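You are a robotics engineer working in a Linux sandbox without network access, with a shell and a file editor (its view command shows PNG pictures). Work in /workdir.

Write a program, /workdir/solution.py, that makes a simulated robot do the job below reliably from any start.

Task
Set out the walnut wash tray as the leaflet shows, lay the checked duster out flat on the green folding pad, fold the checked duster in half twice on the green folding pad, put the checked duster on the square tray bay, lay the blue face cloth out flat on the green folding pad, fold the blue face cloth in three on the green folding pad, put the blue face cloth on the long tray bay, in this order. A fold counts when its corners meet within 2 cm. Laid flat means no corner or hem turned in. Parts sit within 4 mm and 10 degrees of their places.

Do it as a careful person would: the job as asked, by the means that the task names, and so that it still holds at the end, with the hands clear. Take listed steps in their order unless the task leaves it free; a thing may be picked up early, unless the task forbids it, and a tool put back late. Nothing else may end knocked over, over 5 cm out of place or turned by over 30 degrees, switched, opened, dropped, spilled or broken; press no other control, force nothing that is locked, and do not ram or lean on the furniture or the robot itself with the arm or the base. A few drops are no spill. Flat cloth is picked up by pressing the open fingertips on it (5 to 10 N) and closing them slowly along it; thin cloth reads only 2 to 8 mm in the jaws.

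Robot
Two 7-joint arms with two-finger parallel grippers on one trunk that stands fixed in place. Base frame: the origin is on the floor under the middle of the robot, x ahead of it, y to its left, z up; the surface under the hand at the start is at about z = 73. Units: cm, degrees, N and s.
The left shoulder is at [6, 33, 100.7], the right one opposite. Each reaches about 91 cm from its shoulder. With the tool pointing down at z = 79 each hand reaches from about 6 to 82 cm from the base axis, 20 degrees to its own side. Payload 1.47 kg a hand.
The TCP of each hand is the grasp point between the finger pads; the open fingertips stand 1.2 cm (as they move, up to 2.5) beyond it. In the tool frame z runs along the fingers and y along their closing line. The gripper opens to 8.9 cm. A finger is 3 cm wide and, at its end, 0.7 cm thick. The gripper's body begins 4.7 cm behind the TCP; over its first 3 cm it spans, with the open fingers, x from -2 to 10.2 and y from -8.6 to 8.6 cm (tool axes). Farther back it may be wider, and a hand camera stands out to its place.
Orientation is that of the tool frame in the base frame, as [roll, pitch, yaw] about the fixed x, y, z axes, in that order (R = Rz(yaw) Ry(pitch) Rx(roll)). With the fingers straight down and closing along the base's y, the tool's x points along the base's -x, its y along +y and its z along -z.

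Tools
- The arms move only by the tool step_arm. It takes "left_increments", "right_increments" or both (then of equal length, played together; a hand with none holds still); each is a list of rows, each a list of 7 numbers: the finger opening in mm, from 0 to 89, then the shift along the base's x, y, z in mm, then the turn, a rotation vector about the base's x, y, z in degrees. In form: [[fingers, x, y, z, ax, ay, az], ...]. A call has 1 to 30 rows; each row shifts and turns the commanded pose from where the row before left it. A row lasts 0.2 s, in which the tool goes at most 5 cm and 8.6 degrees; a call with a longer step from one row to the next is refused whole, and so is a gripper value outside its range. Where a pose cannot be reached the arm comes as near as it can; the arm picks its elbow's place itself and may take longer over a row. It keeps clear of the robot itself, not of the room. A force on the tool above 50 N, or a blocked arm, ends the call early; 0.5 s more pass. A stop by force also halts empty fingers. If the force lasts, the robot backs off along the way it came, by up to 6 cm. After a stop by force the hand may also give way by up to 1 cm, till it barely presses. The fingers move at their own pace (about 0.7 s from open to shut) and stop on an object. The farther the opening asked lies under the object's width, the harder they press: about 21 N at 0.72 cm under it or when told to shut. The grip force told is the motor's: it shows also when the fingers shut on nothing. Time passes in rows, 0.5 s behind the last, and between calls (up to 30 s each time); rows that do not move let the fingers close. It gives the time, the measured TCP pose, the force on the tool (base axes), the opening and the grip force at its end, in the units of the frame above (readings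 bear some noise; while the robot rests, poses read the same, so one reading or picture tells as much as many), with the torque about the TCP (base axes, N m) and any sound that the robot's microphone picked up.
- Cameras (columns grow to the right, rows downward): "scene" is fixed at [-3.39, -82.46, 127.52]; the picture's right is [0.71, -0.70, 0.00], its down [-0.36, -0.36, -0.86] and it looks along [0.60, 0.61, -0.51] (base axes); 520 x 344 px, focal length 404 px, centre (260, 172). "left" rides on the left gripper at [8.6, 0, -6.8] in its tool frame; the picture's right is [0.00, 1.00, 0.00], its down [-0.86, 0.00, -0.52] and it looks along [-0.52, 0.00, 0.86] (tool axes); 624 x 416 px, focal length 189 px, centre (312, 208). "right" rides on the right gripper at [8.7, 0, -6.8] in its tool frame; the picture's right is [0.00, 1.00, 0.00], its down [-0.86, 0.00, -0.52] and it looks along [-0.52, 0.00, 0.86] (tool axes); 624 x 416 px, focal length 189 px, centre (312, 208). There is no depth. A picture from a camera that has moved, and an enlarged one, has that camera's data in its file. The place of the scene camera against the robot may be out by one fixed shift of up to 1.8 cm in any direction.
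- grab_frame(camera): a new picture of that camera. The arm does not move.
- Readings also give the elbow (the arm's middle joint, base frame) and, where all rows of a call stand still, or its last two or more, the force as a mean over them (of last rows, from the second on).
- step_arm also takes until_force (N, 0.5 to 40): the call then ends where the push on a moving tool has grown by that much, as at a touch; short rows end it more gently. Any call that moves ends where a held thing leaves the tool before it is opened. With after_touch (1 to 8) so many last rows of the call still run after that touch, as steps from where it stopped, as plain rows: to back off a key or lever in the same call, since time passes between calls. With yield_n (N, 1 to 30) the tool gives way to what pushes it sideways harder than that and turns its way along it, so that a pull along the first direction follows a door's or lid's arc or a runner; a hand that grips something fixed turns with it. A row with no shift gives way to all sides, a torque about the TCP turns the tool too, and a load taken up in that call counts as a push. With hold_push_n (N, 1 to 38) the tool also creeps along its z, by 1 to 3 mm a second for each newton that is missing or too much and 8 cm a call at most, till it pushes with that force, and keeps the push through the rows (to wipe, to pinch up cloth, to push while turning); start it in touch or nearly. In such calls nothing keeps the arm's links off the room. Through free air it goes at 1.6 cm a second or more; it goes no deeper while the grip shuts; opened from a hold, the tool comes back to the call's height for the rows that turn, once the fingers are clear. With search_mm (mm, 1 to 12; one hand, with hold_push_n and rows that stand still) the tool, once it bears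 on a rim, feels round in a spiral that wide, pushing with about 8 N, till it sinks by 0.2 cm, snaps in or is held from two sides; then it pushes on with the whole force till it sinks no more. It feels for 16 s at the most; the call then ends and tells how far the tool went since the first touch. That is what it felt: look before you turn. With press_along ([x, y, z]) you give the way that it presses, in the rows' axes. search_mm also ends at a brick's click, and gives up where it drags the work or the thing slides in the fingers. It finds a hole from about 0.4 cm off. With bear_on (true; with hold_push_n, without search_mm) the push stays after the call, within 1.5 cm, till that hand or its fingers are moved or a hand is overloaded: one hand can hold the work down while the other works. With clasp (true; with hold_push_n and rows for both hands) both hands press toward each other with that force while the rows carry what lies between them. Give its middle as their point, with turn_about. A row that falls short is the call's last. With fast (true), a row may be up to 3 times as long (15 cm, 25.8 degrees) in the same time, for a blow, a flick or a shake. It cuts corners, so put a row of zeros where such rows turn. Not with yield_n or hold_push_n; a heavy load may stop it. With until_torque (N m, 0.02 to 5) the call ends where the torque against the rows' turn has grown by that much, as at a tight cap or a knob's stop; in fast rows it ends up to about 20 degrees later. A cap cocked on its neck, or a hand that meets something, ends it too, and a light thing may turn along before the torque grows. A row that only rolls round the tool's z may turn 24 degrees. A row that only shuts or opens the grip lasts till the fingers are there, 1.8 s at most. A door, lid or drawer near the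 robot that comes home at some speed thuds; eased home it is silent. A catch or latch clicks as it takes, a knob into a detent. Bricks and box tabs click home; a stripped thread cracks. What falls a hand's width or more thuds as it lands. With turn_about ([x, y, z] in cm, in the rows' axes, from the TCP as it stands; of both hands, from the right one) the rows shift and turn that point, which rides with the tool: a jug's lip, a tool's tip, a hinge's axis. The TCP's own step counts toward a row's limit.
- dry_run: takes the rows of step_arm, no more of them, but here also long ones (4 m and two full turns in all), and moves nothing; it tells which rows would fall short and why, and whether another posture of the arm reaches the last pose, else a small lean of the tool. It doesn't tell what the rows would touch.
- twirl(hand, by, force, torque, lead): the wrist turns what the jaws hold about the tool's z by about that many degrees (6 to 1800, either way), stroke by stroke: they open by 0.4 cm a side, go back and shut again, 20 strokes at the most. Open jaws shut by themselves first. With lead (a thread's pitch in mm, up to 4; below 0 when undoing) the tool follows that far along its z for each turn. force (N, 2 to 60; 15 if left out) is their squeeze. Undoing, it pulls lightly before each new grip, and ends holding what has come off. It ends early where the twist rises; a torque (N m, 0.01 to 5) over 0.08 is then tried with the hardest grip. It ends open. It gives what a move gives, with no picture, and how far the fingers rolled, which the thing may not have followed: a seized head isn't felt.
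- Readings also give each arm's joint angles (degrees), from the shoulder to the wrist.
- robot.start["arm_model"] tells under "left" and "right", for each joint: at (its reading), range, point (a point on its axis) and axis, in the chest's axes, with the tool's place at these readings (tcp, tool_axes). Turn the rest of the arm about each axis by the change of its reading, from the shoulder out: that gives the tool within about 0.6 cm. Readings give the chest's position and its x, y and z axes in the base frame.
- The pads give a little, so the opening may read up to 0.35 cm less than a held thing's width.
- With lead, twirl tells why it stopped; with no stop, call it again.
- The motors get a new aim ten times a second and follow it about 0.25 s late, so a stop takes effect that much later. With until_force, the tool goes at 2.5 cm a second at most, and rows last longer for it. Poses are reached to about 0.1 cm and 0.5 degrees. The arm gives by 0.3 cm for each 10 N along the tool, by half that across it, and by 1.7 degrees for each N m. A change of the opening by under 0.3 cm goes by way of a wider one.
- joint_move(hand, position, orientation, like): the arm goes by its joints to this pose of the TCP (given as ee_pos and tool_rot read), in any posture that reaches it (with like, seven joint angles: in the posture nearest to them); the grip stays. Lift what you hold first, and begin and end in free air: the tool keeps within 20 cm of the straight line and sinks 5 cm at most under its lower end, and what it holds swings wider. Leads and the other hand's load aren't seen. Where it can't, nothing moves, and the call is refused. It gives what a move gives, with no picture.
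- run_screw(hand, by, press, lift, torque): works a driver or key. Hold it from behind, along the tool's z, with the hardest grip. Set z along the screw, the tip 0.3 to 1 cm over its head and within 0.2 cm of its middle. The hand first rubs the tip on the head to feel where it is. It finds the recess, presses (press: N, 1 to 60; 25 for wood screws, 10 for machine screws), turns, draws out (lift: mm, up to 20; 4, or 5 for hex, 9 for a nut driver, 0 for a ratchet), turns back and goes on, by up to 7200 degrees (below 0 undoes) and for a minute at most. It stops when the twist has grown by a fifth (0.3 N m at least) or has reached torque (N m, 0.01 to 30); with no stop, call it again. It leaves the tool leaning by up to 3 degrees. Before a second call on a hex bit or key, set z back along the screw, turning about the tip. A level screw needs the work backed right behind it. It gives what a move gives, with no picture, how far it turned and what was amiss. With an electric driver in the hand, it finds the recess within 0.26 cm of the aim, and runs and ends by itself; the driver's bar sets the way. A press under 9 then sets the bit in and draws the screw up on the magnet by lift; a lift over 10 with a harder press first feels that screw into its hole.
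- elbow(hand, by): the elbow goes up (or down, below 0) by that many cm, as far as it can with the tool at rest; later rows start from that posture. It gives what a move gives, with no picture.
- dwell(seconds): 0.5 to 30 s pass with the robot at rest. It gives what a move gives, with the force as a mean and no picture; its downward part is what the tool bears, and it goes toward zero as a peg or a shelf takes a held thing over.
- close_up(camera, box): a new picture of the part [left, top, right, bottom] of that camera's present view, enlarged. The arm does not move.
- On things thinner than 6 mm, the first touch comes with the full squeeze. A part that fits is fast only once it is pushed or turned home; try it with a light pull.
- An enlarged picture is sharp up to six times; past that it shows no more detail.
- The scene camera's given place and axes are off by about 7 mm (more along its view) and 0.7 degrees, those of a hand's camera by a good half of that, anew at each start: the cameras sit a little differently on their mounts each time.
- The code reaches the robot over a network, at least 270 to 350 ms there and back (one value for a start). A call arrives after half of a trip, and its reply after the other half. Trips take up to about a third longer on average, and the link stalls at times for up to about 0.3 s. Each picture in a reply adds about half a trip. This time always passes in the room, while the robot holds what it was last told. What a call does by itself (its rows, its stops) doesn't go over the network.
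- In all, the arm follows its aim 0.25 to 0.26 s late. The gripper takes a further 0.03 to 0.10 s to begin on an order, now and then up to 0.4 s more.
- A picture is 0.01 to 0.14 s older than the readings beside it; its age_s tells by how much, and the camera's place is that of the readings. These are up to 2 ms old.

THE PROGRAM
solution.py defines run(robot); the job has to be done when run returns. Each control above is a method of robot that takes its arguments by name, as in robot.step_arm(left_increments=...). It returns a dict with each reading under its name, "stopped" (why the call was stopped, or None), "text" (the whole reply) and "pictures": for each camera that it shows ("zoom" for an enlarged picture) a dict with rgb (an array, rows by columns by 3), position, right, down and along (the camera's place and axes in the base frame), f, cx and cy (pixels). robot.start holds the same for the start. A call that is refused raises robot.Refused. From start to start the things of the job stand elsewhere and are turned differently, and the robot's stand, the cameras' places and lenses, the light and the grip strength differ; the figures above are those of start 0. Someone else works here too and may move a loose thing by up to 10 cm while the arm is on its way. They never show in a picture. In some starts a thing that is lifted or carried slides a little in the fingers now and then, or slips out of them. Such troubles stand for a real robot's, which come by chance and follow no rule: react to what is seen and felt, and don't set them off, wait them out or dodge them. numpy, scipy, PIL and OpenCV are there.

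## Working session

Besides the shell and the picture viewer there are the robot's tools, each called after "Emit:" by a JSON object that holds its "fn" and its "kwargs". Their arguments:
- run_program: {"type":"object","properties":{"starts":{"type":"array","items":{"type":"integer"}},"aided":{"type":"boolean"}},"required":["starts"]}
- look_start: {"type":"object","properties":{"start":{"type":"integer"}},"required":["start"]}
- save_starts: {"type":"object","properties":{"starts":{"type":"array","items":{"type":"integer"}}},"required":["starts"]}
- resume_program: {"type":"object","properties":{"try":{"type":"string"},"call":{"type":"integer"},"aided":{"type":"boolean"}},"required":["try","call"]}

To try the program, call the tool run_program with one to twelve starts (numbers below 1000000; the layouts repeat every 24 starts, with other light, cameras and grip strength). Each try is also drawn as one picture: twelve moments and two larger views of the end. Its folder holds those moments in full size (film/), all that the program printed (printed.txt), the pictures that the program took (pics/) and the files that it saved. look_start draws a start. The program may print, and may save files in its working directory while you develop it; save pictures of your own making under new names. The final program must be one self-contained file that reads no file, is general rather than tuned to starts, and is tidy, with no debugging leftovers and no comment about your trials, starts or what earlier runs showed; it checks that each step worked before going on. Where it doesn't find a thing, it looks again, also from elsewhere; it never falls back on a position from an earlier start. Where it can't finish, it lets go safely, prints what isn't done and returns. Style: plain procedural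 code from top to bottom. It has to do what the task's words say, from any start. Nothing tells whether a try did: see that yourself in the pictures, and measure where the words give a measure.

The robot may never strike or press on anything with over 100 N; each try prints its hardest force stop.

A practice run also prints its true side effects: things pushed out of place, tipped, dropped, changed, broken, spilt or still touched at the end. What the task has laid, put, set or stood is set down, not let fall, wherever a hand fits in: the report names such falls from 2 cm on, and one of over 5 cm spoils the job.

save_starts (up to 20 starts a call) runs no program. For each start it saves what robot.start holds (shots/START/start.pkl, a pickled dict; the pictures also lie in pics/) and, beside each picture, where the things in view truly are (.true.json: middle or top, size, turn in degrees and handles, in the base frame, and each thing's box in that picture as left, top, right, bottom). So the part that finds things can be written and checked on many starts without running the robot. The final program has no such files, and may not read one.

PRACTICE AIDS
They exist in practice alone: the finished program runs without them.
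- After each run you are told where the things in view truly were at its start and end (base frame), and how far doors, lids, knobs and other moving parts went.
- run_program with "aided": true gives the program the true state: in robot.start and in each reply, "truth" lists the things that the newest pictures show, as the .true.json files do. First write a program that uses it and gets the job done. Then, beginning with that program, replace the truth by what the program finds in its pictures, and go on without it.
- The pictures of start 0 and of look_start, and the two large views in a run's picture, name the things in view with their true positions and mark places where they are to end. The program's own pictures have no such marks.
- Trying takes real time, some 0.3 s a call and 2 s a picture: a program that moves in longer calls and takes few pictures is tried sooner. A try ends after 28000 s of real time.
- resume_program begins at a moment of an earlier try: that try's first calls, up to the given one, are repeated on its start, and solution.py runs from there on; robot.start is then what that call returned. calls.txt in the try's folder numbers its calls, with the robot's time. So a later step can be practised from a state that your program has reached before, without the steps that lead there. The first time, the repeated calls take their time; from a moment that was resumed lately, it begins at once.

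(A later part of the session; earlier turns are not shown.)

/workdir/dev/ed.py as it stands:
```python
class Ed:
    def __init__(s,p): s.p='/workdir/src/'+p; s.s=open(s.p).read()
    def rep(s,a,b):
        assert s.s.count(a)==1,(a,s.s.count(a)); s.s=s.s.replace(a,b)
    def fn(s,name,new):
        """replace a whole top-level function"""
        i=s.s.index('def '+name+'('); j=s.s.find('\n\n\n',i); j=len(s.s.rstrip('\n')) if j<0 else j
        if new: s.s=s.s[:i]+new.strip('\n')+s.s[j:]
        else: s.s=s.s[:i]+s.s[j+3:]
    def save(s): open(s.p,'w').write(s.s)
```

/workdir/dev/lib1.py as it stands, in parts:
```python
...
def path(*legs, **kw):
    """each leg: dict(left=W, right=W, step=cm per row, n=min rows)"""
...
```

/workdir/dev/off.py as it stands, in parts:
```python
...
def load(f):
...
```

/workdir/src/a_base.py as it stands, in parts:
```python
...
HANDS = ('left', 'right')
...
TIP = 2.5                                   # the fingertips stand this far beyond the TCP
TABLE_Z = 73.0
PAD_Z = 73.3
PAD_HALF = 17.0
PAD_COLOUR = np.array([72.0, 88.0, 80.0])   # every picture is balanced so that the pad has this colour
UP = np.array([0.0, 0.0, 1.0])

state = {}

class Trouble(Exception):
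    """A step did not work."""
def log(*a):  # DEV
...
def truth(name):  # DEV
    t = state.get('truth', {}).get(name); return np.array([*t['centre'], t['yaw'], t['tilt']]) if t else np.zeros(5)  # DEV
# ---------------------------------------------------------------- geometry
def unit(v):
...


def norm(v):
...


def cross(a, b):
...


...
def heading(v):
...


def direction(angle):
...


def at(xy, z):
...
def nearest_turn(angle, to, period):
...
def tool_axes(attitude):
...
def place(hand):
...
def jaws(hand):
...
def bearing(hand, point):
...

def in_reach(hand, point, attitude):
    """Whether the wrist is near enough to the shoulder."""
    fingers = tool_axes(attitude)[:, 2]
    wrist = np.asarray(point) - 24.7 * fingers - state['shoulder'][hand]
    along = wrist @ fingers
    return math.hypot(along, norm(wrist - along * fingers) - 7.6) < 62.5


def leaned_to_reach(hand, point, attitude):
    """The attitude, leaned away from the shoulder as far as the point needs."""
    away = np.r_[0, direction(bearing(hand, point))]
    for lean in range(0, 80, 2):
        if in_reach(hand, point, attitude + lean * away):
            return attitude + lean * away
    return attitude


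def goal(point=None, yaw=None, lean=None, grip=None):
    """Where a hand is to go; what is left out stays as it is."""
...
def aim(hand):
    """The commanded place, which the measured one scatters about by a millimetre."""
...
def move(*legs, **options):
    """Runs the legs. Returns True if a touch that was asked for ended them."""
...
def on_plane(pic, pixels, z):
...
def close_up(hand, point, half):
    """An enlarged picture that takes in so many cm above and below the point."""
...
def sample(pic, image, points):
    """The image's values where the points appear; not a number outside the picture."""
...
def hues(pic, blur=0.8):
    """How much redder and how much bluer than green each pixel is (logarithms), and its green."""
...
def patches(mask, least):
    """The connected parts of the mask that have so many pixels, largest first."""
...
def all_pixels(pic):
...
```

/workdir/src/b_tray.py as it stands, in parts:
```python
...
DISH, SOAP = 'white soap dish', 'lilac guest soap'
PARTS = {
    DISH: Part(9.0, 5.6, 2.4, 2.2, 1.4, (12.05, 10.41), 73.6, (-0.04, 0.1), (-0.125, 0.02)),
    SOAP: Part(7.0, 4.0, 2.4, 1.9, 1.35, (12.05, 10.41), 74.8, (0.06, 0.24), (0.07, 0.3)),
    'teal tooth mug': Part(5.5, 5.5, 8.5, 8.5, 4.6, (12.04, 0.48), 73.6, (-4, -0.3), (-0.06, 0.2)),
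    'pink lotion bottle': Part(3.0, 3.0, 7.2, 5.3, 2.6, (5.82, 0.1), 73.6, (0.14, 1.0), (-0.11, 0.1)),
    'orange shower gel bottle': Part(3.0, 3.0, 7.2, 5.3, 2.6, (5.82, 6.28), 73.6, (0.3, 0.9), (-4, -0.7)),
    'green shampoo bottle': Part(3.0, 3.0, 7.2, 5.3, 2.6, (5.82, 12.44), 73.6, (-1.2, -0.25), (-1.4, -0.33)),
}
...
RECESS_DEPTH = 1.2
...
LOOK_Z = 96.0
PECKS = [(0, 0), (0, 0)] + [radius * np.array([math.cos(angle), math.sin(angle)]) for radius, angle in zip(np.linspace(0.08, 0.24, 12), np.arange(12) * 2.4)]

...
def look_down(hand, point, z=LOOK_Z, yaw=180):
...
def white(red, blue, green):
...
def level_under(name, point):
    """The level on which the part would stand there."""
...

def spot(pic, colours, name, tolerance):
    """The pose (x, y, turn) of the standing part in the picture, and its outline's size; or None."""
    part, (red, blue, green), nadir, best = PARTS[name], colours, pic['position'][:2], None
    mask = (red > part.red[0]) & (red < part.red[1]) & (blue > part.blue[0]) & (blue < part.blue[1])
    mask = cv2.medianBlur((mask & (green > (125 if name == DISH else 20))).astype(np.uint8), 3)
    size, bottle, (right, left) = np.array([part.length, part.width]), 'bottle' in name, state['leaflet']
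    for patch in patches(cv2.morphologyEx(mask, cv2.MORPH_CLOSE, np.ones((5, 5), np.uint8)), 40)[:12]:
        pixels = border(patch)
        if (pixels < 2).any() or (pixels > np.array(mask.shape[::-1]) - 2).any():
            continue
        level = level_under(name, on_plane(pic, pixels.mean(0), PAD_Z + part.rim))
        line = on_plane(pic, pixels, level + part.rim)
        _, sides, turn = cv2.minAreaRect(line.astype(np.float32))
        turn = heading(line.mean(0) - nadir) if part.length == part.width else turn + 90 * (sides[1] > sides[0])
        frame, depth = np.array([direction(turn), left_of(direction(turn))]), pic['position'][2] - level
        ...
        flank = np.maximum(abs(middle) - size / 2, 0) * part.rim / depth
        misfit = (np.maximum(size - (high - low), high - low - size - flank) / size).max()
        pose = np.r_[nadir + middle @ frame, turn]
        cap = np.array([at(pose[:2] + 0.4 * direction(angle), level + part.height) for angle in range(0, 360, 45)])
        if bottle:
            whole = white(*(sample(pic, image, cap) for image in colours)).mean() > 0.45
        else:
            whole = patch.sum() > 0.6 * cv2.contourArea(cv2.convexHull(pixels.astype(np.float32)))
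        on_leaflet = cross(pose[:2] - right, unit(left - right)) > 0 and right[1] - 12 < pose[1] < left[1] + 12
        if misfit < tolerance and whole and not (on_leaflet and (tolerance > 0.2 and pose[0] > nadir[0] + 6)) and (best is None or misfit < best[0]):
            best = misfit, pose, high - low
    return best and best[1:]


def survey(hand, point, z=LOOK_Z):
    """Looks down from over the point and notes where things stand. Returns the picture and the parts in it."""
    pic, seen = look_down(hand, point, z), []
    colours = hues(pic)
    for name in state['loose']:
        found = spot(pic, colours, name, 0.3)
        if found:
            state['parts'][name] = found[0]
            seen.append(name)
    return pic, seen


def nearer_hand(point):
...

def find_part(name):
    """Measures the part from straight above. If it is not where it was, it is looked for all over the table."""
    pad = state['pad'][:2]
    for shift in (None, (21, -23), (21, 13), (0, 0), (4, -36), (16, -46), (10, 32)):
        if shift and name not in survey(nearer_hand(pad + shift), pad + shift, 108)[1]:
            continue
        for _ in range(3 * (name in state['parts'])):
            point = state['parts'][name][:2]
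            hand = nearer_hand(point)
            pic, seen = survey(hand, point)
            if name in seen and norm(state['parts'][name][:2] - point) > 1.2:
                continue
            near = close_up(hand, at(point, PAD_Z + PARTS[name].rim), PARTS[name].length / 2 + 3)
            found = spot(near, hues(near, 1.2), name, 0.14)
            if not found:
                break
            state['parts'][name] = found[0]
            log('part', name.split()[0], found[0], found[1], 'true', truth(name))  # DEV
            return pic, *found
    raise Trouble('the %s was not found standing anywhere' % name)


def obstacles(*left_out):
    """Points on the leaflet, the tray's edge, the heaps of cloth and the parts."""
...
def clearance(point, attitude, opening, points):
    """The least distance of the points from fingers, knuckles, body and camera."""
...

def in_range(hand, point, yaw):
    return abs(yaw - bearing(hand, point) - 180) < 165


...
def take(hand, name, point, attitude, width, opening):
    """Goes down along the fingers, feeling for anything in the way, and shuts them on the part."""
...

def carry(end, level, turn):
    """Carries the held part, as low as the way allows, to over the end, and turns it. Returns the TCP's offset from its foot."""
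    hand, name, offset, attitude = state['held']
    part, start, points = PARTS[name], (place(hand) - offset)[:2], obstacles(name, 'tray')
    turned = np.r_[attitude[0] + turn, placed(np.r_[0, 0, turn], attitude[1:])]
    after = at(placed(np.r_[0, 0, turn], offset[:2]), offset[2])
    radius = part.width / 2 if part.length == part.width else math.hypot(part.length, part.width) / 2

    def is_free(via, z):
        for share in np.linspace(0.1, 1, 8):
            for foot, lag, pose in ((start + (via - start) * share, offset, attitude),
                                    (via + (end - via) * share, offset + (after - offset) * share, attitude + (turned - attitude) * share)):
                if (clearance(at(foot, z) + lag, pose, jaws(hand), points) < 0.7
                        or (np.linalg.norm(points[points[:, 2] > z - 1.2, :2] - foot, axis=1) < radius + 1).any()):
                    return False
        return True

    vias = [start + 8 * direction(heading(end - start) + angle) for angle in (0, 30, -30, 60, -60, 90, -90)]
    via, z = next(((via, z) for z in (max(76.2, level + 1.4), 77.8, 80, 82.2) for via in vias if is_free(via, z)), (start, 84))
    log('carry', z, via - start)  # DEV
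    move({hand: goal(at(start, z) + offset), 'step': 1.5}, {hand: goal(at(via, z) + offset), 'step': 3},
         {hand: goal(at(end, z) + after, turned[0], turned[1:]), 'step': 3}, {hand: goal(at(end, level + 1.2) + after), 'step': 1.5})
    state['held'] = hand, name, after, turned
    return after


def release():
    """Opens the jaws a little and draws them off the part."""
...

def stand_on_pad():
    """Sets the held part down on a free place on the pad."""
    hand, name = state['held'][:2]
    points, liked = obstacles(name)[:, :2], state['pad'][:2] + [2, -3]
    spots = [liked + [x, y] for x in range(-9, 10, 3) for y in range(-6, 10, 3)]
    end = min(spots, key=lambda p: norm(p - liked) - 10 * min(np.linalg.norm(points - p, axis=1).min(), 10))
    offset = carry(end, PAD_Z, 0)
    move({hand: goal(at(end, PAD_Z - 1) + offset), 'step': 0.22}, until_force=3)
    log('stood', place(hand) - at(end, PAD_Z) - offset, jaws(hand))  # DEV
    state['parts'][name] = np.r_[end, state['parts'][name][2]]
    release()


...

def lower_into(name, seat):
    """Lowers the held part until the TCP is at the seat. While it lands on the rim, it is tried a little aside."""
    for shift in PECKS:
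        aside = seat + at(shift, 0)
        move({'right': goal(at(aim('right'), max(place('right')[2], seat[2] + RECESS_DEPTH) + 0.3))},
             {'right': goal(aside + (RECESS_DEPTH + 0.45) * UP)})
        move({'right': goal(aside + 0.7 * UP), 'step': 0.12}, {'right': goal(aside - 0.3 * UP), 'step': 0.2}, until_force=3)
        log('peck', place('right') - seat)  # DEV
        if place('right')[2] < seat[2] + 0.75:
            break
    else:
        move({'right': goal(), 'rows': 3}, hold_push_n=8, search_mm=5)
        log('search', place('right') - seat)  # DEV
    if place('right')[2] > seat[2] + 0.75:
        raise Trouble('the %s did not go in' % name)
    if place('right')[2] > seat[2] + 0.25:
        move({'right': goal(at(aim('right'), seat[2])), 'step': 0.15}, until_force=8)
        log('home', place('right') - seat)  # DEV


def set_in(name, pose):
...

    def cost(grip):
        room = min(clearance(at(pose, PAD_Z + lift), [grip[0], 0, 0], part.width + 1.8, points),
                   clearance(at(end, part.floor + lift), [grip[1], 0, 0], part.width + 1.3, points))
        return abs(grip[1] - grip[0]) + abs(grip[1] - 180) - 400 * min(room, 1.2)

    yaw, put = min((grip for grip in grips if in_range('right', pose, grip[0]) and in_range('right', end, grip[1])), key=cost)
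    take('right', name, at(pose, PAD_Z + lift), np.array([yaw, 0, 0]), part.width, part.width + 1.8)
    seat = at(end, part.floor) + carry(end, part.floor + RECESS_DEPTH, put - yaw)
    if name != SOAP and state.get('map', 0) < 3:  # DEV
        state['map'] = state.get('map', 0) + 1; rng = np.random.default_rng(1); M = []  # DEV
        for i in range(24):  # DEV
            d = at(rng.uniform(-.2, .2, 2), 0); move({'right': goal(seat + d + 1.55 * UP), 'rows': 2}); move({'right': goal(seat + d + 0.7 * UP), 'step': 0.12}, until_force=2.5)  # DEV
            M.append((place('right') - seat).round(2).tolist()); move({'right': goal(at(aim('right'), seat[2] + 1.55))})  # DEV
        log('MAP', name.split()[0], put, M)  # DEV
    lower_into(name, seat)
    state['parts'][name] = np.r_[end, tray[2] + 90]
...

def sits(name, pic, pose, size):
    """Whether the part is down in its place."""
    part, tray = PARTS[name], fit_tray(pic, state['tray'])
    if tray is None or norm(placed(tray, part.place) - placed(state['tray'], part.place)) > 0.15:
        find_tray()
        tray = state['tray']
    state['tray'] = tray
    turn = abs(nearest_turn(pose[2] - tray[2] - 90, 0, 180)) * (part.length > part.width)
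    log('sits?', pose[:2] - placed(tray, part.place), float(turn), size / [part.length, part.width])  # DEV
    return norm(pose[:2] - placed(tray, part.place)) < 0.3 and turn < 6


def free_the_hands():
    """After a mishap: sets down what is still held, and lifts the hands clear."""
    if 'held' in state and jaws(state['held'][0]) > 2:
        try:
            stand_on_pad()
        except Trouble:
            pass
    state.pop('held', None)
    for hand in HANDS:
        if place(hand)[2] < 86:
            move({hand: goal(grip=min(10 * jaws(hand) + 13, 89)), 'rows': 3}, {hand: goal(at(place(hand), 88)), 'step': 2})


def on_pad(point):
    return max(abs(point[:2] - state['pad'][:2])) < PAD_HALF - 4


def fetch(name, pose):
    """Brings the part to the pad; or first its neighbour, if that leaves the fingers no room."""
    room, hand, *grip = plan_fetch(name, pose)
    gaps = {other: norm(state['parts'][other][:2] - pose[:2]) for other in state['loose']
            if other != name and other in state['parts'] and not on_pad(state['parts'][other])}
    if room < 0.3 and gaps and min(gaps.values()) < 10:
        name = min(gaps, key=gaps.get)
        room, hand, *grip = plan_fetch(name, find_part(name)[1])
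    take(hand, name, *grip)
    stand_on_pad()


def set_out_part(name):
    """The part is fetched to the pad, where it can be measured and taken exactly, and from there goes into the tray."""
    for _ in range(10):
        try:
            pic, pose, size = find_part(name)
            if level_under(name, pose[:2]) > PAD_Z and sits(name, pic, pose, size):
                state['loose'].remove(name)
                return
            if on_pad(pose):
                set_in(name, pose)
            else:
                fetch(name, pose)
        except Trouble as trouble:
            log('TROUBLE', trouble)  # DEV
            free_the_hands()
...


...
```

View /workdir/dev/m.png

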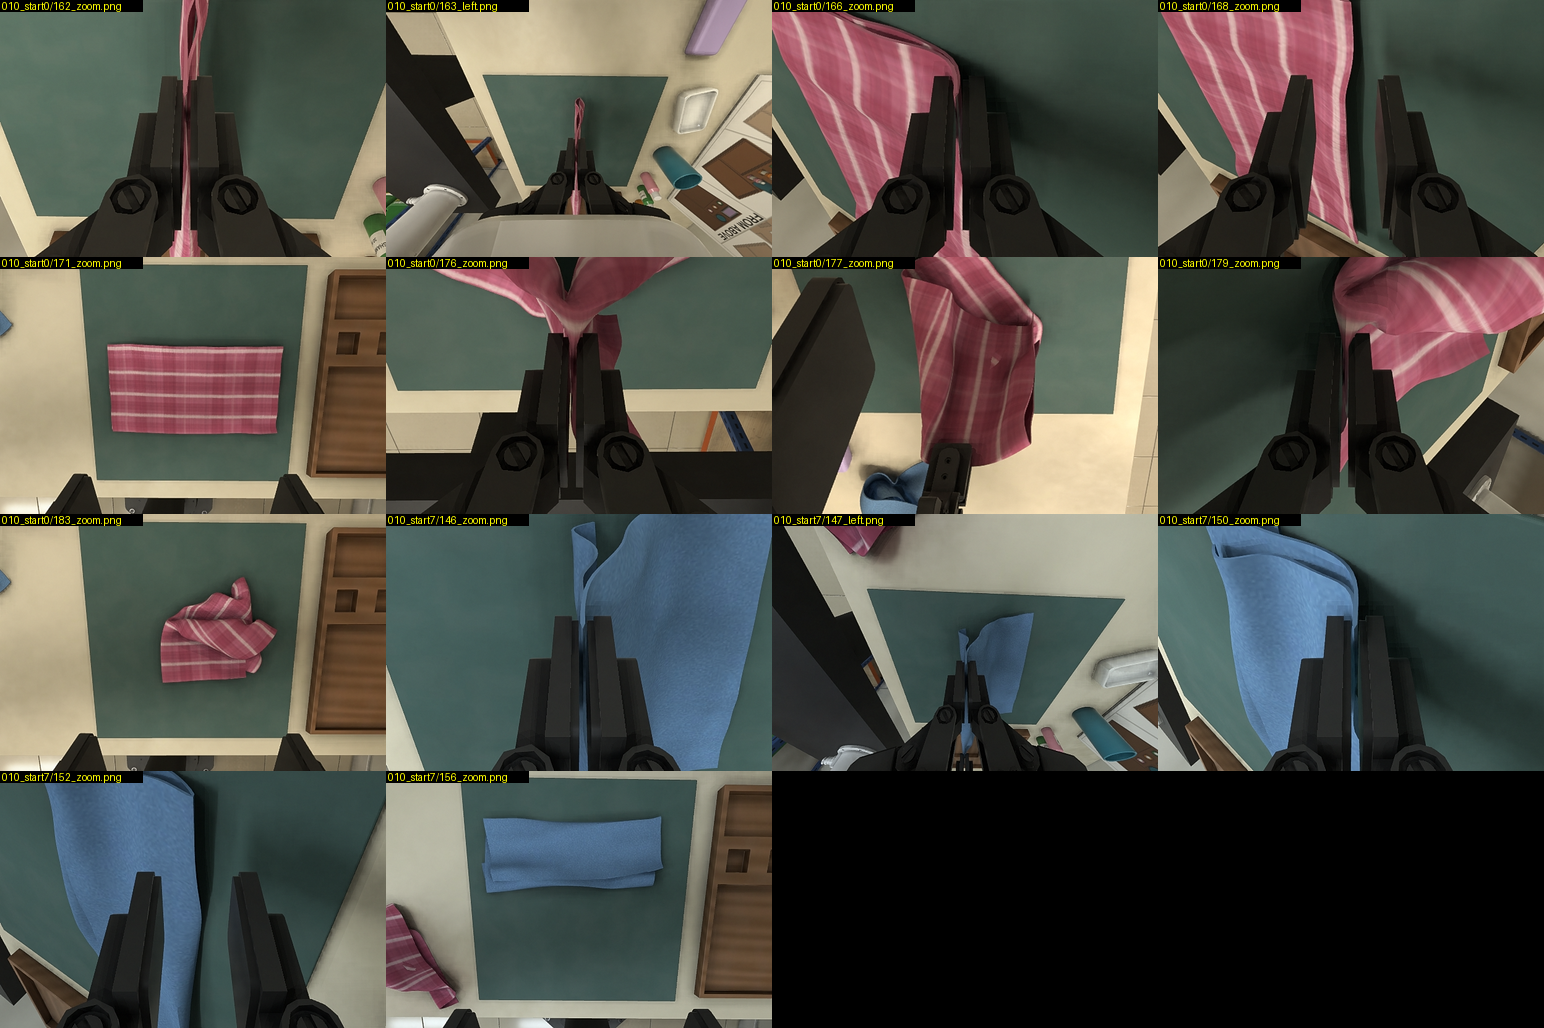

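```bash
cd /workdir; cp -r src src_v14; python3 - <<'E'
import sys; sys.path.insert(0,'dev')
from ed import Ed
a=Ed('a_base.py')
a.fn('in_reach','''
def stretch(hand, point, attitude):
    """How far the wrist is from the shoulder."""
    fingers = tool_axes(attitude)[:, 2]
    wrist = np.asarray(point) - 24.7 * fingers - state['shoulder'][hand]
    along = wrist @ fingers
    return math.hypot(along, norm(wrist - along * fingers) - 7.6)


def in_reach(hand, point, attitude):
    return SHORTEST < stretch(hand, point, attitude) < LONGEST


def in_range(hand, point, yaw):
    """Whether the wrist can be turned to the yaw there."""
    return abs(yaw - bearing(hand, point) - 180) < 165
''')
a.fn('leaned_to_reach','''
def leaned_to_reach(hand, point, attitude):
    """The attitude, leaned away from the shoulder or towards it as far as the point needs."""
    away = np.r_[0, direction(bearing(hand, point))] * (1 if stretch(hand, point, attitude) > 40 else -1)
    for lean in range(0, 80, 2):
        if in_reach(hand, point, attitude + lean * away):
            return attitude + lean * away
    return attitude
''')
a.rep("TABLE_Z = 73.0\n","SHORTEST, LONGEST = 19.0, 62.5              # the arm's stretch from shoulder to wrist\nTABLE_Z = 73.0\n")
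a.rep("UP = np.array([0.0, 0.0, 1.0])\n","UP = np.array([0.0, 0.0, 1.0])\nAHEAD, LEFT = np.eye(2)\n")
a.rep("t = state.get('truth', {}).get(name); return np.array([*t['centre'], t['yaw'], t['tilt']]) if t else np.zeros(5)","t = state.get('truth', {}).get(name); return np.array([*t['centre'], t['yaw'], t['tilt']]) if t and 'centre' in t else np.zeros(5)")
a.save()

b=Ed('b_tray.py')
b.fn('in_range','')
b.rep("(12.05, 10.41), 73.6","(11.97, 10.36), 73.6"); b.rep("(12.05, 10.41), 74.8","(11.97, 10.36), 74.8")
b.rep("(5.82, 0.1)","(5.77, 0.05)"); b.rep("(5.82, 6.28)","(5.77, 6.23)"); b.rep("(5.82, 12.44)","(5.77, 12.39)")
b.rep("PECKS = [(0, 0), (0, 0)] + [radius * np.array([math.cos(angle), math.sin(angle)]) for radius, angle in zip(np.linspace(0.08, 0.24, 12), np.arange(12) * 2.4)]",
      "PECKS = [(0, 0), (0, 0)] + [((0.08 + k / 70) * math.cos(2.4 * k), (0.08 + k / 70) * math.sin(2.4 * k)) for k in range(12)]")
b.rep("""    part, (red, blue, green), nadir, best = PARTS[name], colours, pic['position'][:2], None
    mask = (red > part.red[0]) & (red < part.red[1]) & (blue > part.blue[0]) & (blue < part.blue[1])
    mask = cv2.medianBlur((mask & (green > (125 if name == DISH else 20))).astype(np.uint8), 3)
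    size, bottle, (right, left) = np.array([part.length, part.width]), 'bottle' in name, state['leaflet']
""","""    part, mask, nadir, best = PARTS[name], part_mask(colours, name), pic['position'][:2], None
    size, bottle = np.array([part.length, part.width]), 'bottle' in name
""")
b.rep("""        on_leaflet = cross(pose[:2] - right, unit(left - right)) > 0 and right[1] - 12 < pose[1] < left[1] + 12
        if misfit < tolerance and whole and not (on_leaflet and (tolerance > 0.2 and pose[0] > nadir[0] + 6)) and (best is None or misfit < best[0]):
""","""        if misfit < tolerance and whole and not on_leaflet(pose[:2]) and (best is None or misfit < best[0]):
""")
b.rep("def spot(pic, colours","""def on_leaflet(point):
    right, left = state['leaflet']
    return cross(point - right, unit(left - right)) > 0 and right[1] + 4 < point[1] < left[1]


def part_mask(colours, name):
    part, (red, blue, green) = PARTS[name], colours
    mask = (red > part.red[0]) & (red < part.red[1]) & (blue > part.blue[0]) & (blue < part.blue[1])
    return cv2.medianBlur((mask & (green > (125 if name == DISH else 20))).astype(np.uint8), 3)


def spot(pic, colours""")
b.rep("def survey(hand","""def spot_lying(pic, name):
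    \"\"\"The middle of a bottle's body that lies on its side, and the direction of its cap; or None.\"\"\"
    colours = hues(pic)
    mask = part_mask(colours, name) > 0
    points = on_plane(pic, all_pixels(pic), PAD_Z + 1.5)
    for patch in patches(mask, 25)[:12]:
        body = points[mask & (np.linalg.norm(points - points[patch].mean(0), axis=2) < 6)]
        middle, sides, turn = cv2.minAreaRect(body.astype(np.float32))
        way = direction(turn + 90 * (sides[1] > sides[0]))
        if not (4.6 < max(sides) < 6.8 and 2.2 < min(sides) < 3.8) or on_leaflet(np.array(middle)):
            continue
        ends = [[at(middle + sign * way * (max(sides) / 2 + beyond), PAD_Z + 2) for beyond in np.arange(0.3, 1.2, 0.1)]
                for sign in (1, -1)]
        first, second = white(*(sample(pic, image, ends) for image in colours)).mean(1)
        log('lying?', np.array(middle), np.array(sides), way, float(first), float(second), 'true', truth(name))  # DEV
        if abs(first - second) > 0.3:
            return np.array(middle), way * np.sign(first - second)
    return None


def survey(hand""")
b.fn('find_part','''
def measure(name):
    """Measures the standing part from straight above where it was last seen. Returns a picture and its pose, or None."""
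    for _ in range(3):
        point = state['parts'][name][:2]
        hand = nearer_hand(point)
        pic, seen = survey(hand, point)
        if name in seen and norm(state['parts'][name][:2] - point) > 1.2:
            continue
        near = close_up(hand, at(point, PAD_Z + PARTS[name].rim), PARTS[name].length / 2 + 3)
        found = spot(near, hues(near, 1.2), name, 0.14)
        if found:
            state['parts'][name] = found[0]
            log('part', name.split()[0], found[0], found[1], 'true', truth(name))  # DEV
            return pic, found[0]
        break
    return None


def find_part(name):
    """If the part is not where it was, it is looked for all over the table. A bottle that has fallen over is stood up."""
    pad = state['pad'][:2]
    found = name in state['parts'] and measure(name)
    for shift in ((0, -10), (21, -23), (21, 13), (4, -36), (16, -46), (10, 32), (-8, 8)):
        if found:
            break
        pic, seen = survey(nearer_hand(pad + shift), pad + shift, 108)
        found = name in seen and measure(name)
        lying = not found and 'bottle' in name and spot_lying(pic, name)
        lying = lying and spot_lying(look_down(nearer_hand(lying[0]), lying[0]), name)
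        if lying:
            stand_up(name, *lying)
            found = measure(name)
    if not found:
        raise Trouble('the %s was not found' % name)
    return found
''')
b.rep("""def carry(end, level, turn):
    \"\"\"Carries the held part, as low as the way allows, to over the end, and turns it. Returns the TCP's offset from its foot.\"\"\"""",
"""def carry(end, level, turn):
    \"\"\"Carries the held part, feeling for anything in its way, to over the end, and turns it.
    Returns the TCP's offset from the part's foot.\"\"\"""")
b.rep("""(max(76.2, level + 1.4), 77.8, 80, 82.2)""","""(max(76.4, level + 1.6), 77.8, 80, 82.2)""")
b.rep("""    move({hand: goal(at(start, z) + offset), 'step': 1.5}, {hand: goal(at(via, z) + offset), 'step': 3},
         {hand: goal(at(end, z) + after, turned[0], turned[1:]), 'step': 3}, {hand: goal(at(end, level + 1.2) + after), 'step': 1.5})
    state['held'] = hand, name, after, turned
""","""    width = jaws(hand)
    move({hand: goal(at(start, z) + offset), 'step': 1.5})
    for share in (0, 0.34, 0.67, 1):
        lag, pose = offset + (after - offset) * share, attitude + (turned - attitude) * share
        touched = move({hand: goal(at(via + (end - via) * share, z) + lag, pose[0], pose[1:]), 'step': 1}, until_force=4)
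        state['held'] = hand, name, lag, pose
        if touched or jaws(hand) < width - 0.4:
            raise Trouble('the %s has slid down in the jaws, or met something' % name)
""")
b.fn('stand_on_pad','''
def free_place(name):
    points, liked = obstacles(name)[:, :2], state['pad'][:2] + [2, -3]
    spots = [liked + [x, y] for x in range(-9, 10, 3) for y in range(-6, 10, 3)]
    return min(spots, key=lambda p: norm(p - liked) - 10 * min(np.linalg.norm(points - p, axis=1).min(), 10))


def set_down():
    """Lowers the held part until it stands, and lets go."""
    hand, name, offset, _ = state['held']
    foot = (place(hand) - offset)[:2]
    move({hand: goal(at(foot, PAD_Z - 1.3) + offset), 'step': 0.3}, until_force=3)
    log('stood', place(hand) - at(foot, PAD_Z) - offset, jaws(hand))  # DEV
    state['parts'][name] = np.r_[foot, state['parts'][name][2]]
    release()


def stand_up(name, middle, way):
    """Takes a lying bottle with the fingers slanting towards its foot, and turns it upright over the pad."""
    state['parts'][name] = np.r_[middle, 0]
    level, points, grips = level_under(name, middle), obstacles(name, 'tray'), []
    for hand in HANDS:
        attitude = np.r_[nearest_turn(heading(way) + 180, bearing(hand, middle) + 180, 360), -25 * way]
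        point = at(middle + 0.5 * way, level + 1.0) - TIP * tool_axes(attitude)[:, 2]
        if in_range(hand, point, attitude[0]):
            grips.append((in_reach(hand, point, attitude), hand == nearer_hand(middle), hand, point, attitude))
    hand, point, attitude = max(grips)[2:]
    if clearance(point, attitude, 4.8, points) < 0:
        raise Trouble('the %s lies where the fingers have no room' % name)
    take(hand, name, point, attitude, 3.0, 4.8)
    end = free_place(name)
    attitude = np.r_[180, 65 * AHEAD]
    offset = 3.2 * UP + 0.5 * AHEAD[0] * np.eye(3)[0] - TIP * tool_axes(attitude)[:, 2]
    move({hand: goal(at(point, 85 if level > PAD_Z else 80)), 'step': 2}, {hand: goal(at(end, place(hand)[2] + 6)), 'step': 2},
         {hand: goal(at(end, PAD_Z + 5) + offset, 180, (0, 0))}, {hand: goal(lean=attitude[1:])})
    state['held'] = hand, name, offset, attitude
    set_down()
''')
b.fn('lower_into','''
def peck(point, rim):
    """Lifts the held part off what it rests on, and lowers it at the point. Returns the height at which it stops."""
    move({'right': goal(at(aim('right'), max(place('right')[2], rim + 0.3)))}, {'right': goal(at(point, rim + 0.45))})
    move({'right': goal(at(point, rim - 0.5)), 'step': 0.12}, {'right': goal(at(point, rim - 1.5)), 'step': 0.2}, until_force=3)
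    return place('right')[2]


def lower_into(name, seat):
    """The held part first feels the recess's rim, since it may have slid in the jaws.
    Then it is lowered into the recess; while it lands on the rim, it is tried a little aside."""
    move({'right': goal(seat + 0.8 * UP - at(AHEAD, 0)), 'step': 0.25}, until_force=3)
    rim = max(place('right')[2], seat[2] + RECESS_DEPTH - 0.1)
    log('rim', place('right') - seat)  # DEV
    for shift in PECKS:
        rim = max(rim, peck(seat[:2] + shift, rim))
        log('peck', place('right') - seat)  # DEV
        if place('right')[2] < rim - 0.5:
            break
    else:
        move({'right': goal(), 'rows': 3}, hold_push_n=8, search_mm=5)
        log('search', place('right') - seat)  # DEV
    if place('right')[2] > rim - 0.5:
        raise Trouble('the %s did not go in' % name)
    if place('right')[2] > rim - RECESS_DEPTH + 0.25:
        move({'right': goal(at(aim('right'), rim - RECESS_DEPTH)), 'step': 0.15}, until_force=8)
        log('home', place('right') - seat)  # DEV
''')
i=b.s.index("    seat = at(end, part.floor) + carry("); j=b.s.index("    lower_into(name, seat)")
b.s=b.s[:i]+"    seat = at(end, part.floor) + carry(end - AHEAD, part.floor + RECESS_DEPTH, put - yaw)\n"+b.s[j:]
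b.rep("def sits(name, pic, pose, size):","def sits(name, pic, pose):")
b.rep(", float(turn), size / [part.length, part.width])",", float(turn))")
b.fn('free_the_hands','''
def free_the_hands():
    """After a mishap: sets what is still held down on the pad, and lifts the hands clear."""
    try:
        if 'held' in state and jaws(state['held'][0]) > 1:
            hand, name, offset, _ = state['held']
            if not on_pad(place(hand) - offset):
                z = max(place(hand)[2] + 3.5, 82 + offset[2] * (level_under(name, place(hand)[:2]) > PAD_Z))
                move({hand: goal(at(place(hand), z)), 'step': 1.5}, {hand: goal(at(free_place(name) + offset[:2], z)), 'step': 2})
            set_down()
    except Trouble:
        pass
    if 'held' in state:
        hand, name, offset, _ = state.pop('held')
        state['parts'][name] = np.r_[(place(hand) - offset)[:2], 0]
    for hand in HANDS:
        if place(hand)[2] < 86:
            move({hand: goal(grip=min(10 * jaws(hand) + 13, 89)), 'rows': 3}, {hand: goal(at(place(hand), 88)), 'step': 2})
''')
b.rep("""    take(hand, name, *grip)
    stand_on_pad()""","""    take(hand, name, *grip)
    carry(free_place(name), PAD_Z, 0)
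    set_down()""")
b.rep("pic, pose, size = find_part(name)","pic, pose = find_part(name)")
b.rep("sits(name, pic, pose, size):\n                state","sits(name, pic, pose):\n                state")
b.rep("offset = 3.2 * UP + 0.5 * AHEAD[0] * np.eye(3)[0] - TIP","offset = at(0.5 * AHEAD, 3.2) - TIP")
b.rep("z = max(place(hand)[2] + 3.5, 82 + offset[2] * (level_under(name, place(hand)[:2]) > PAD_Z))","z = place(hand)[2] + 4")
b.save()
E
python3 - <<'E'
import json,glob
for t in json.load(open(glob.glob('/workdir/shots/0/pics/*scene.true.json')[0]))['things']:
    if 'dust' in t['name'] or 'bay' in t['name']: print(t)
E
```

```text
{'name': 'checked duster', 'centre': [43.1, 19.0, 74.8], 'corners': [[34.4, 12.9, 73.1], [45.2, 12.2, 74.3], [48.0, 27.3, 75.3], [39.5, 26.9, 73.8]], 'top_z': 78.8, 'box': [101, 133, 153, 172]}
{'name': 'square tray bay', 'top': [44.3, -41.2, 73.6], 'size': [17.4, 17.4], 'yaw': 90.0}
{'name': 'long tray bay', 'top': [50.5, -56.6, 73.6], 'size': [11.8, 29.9], 'yaw': 90.0}
```

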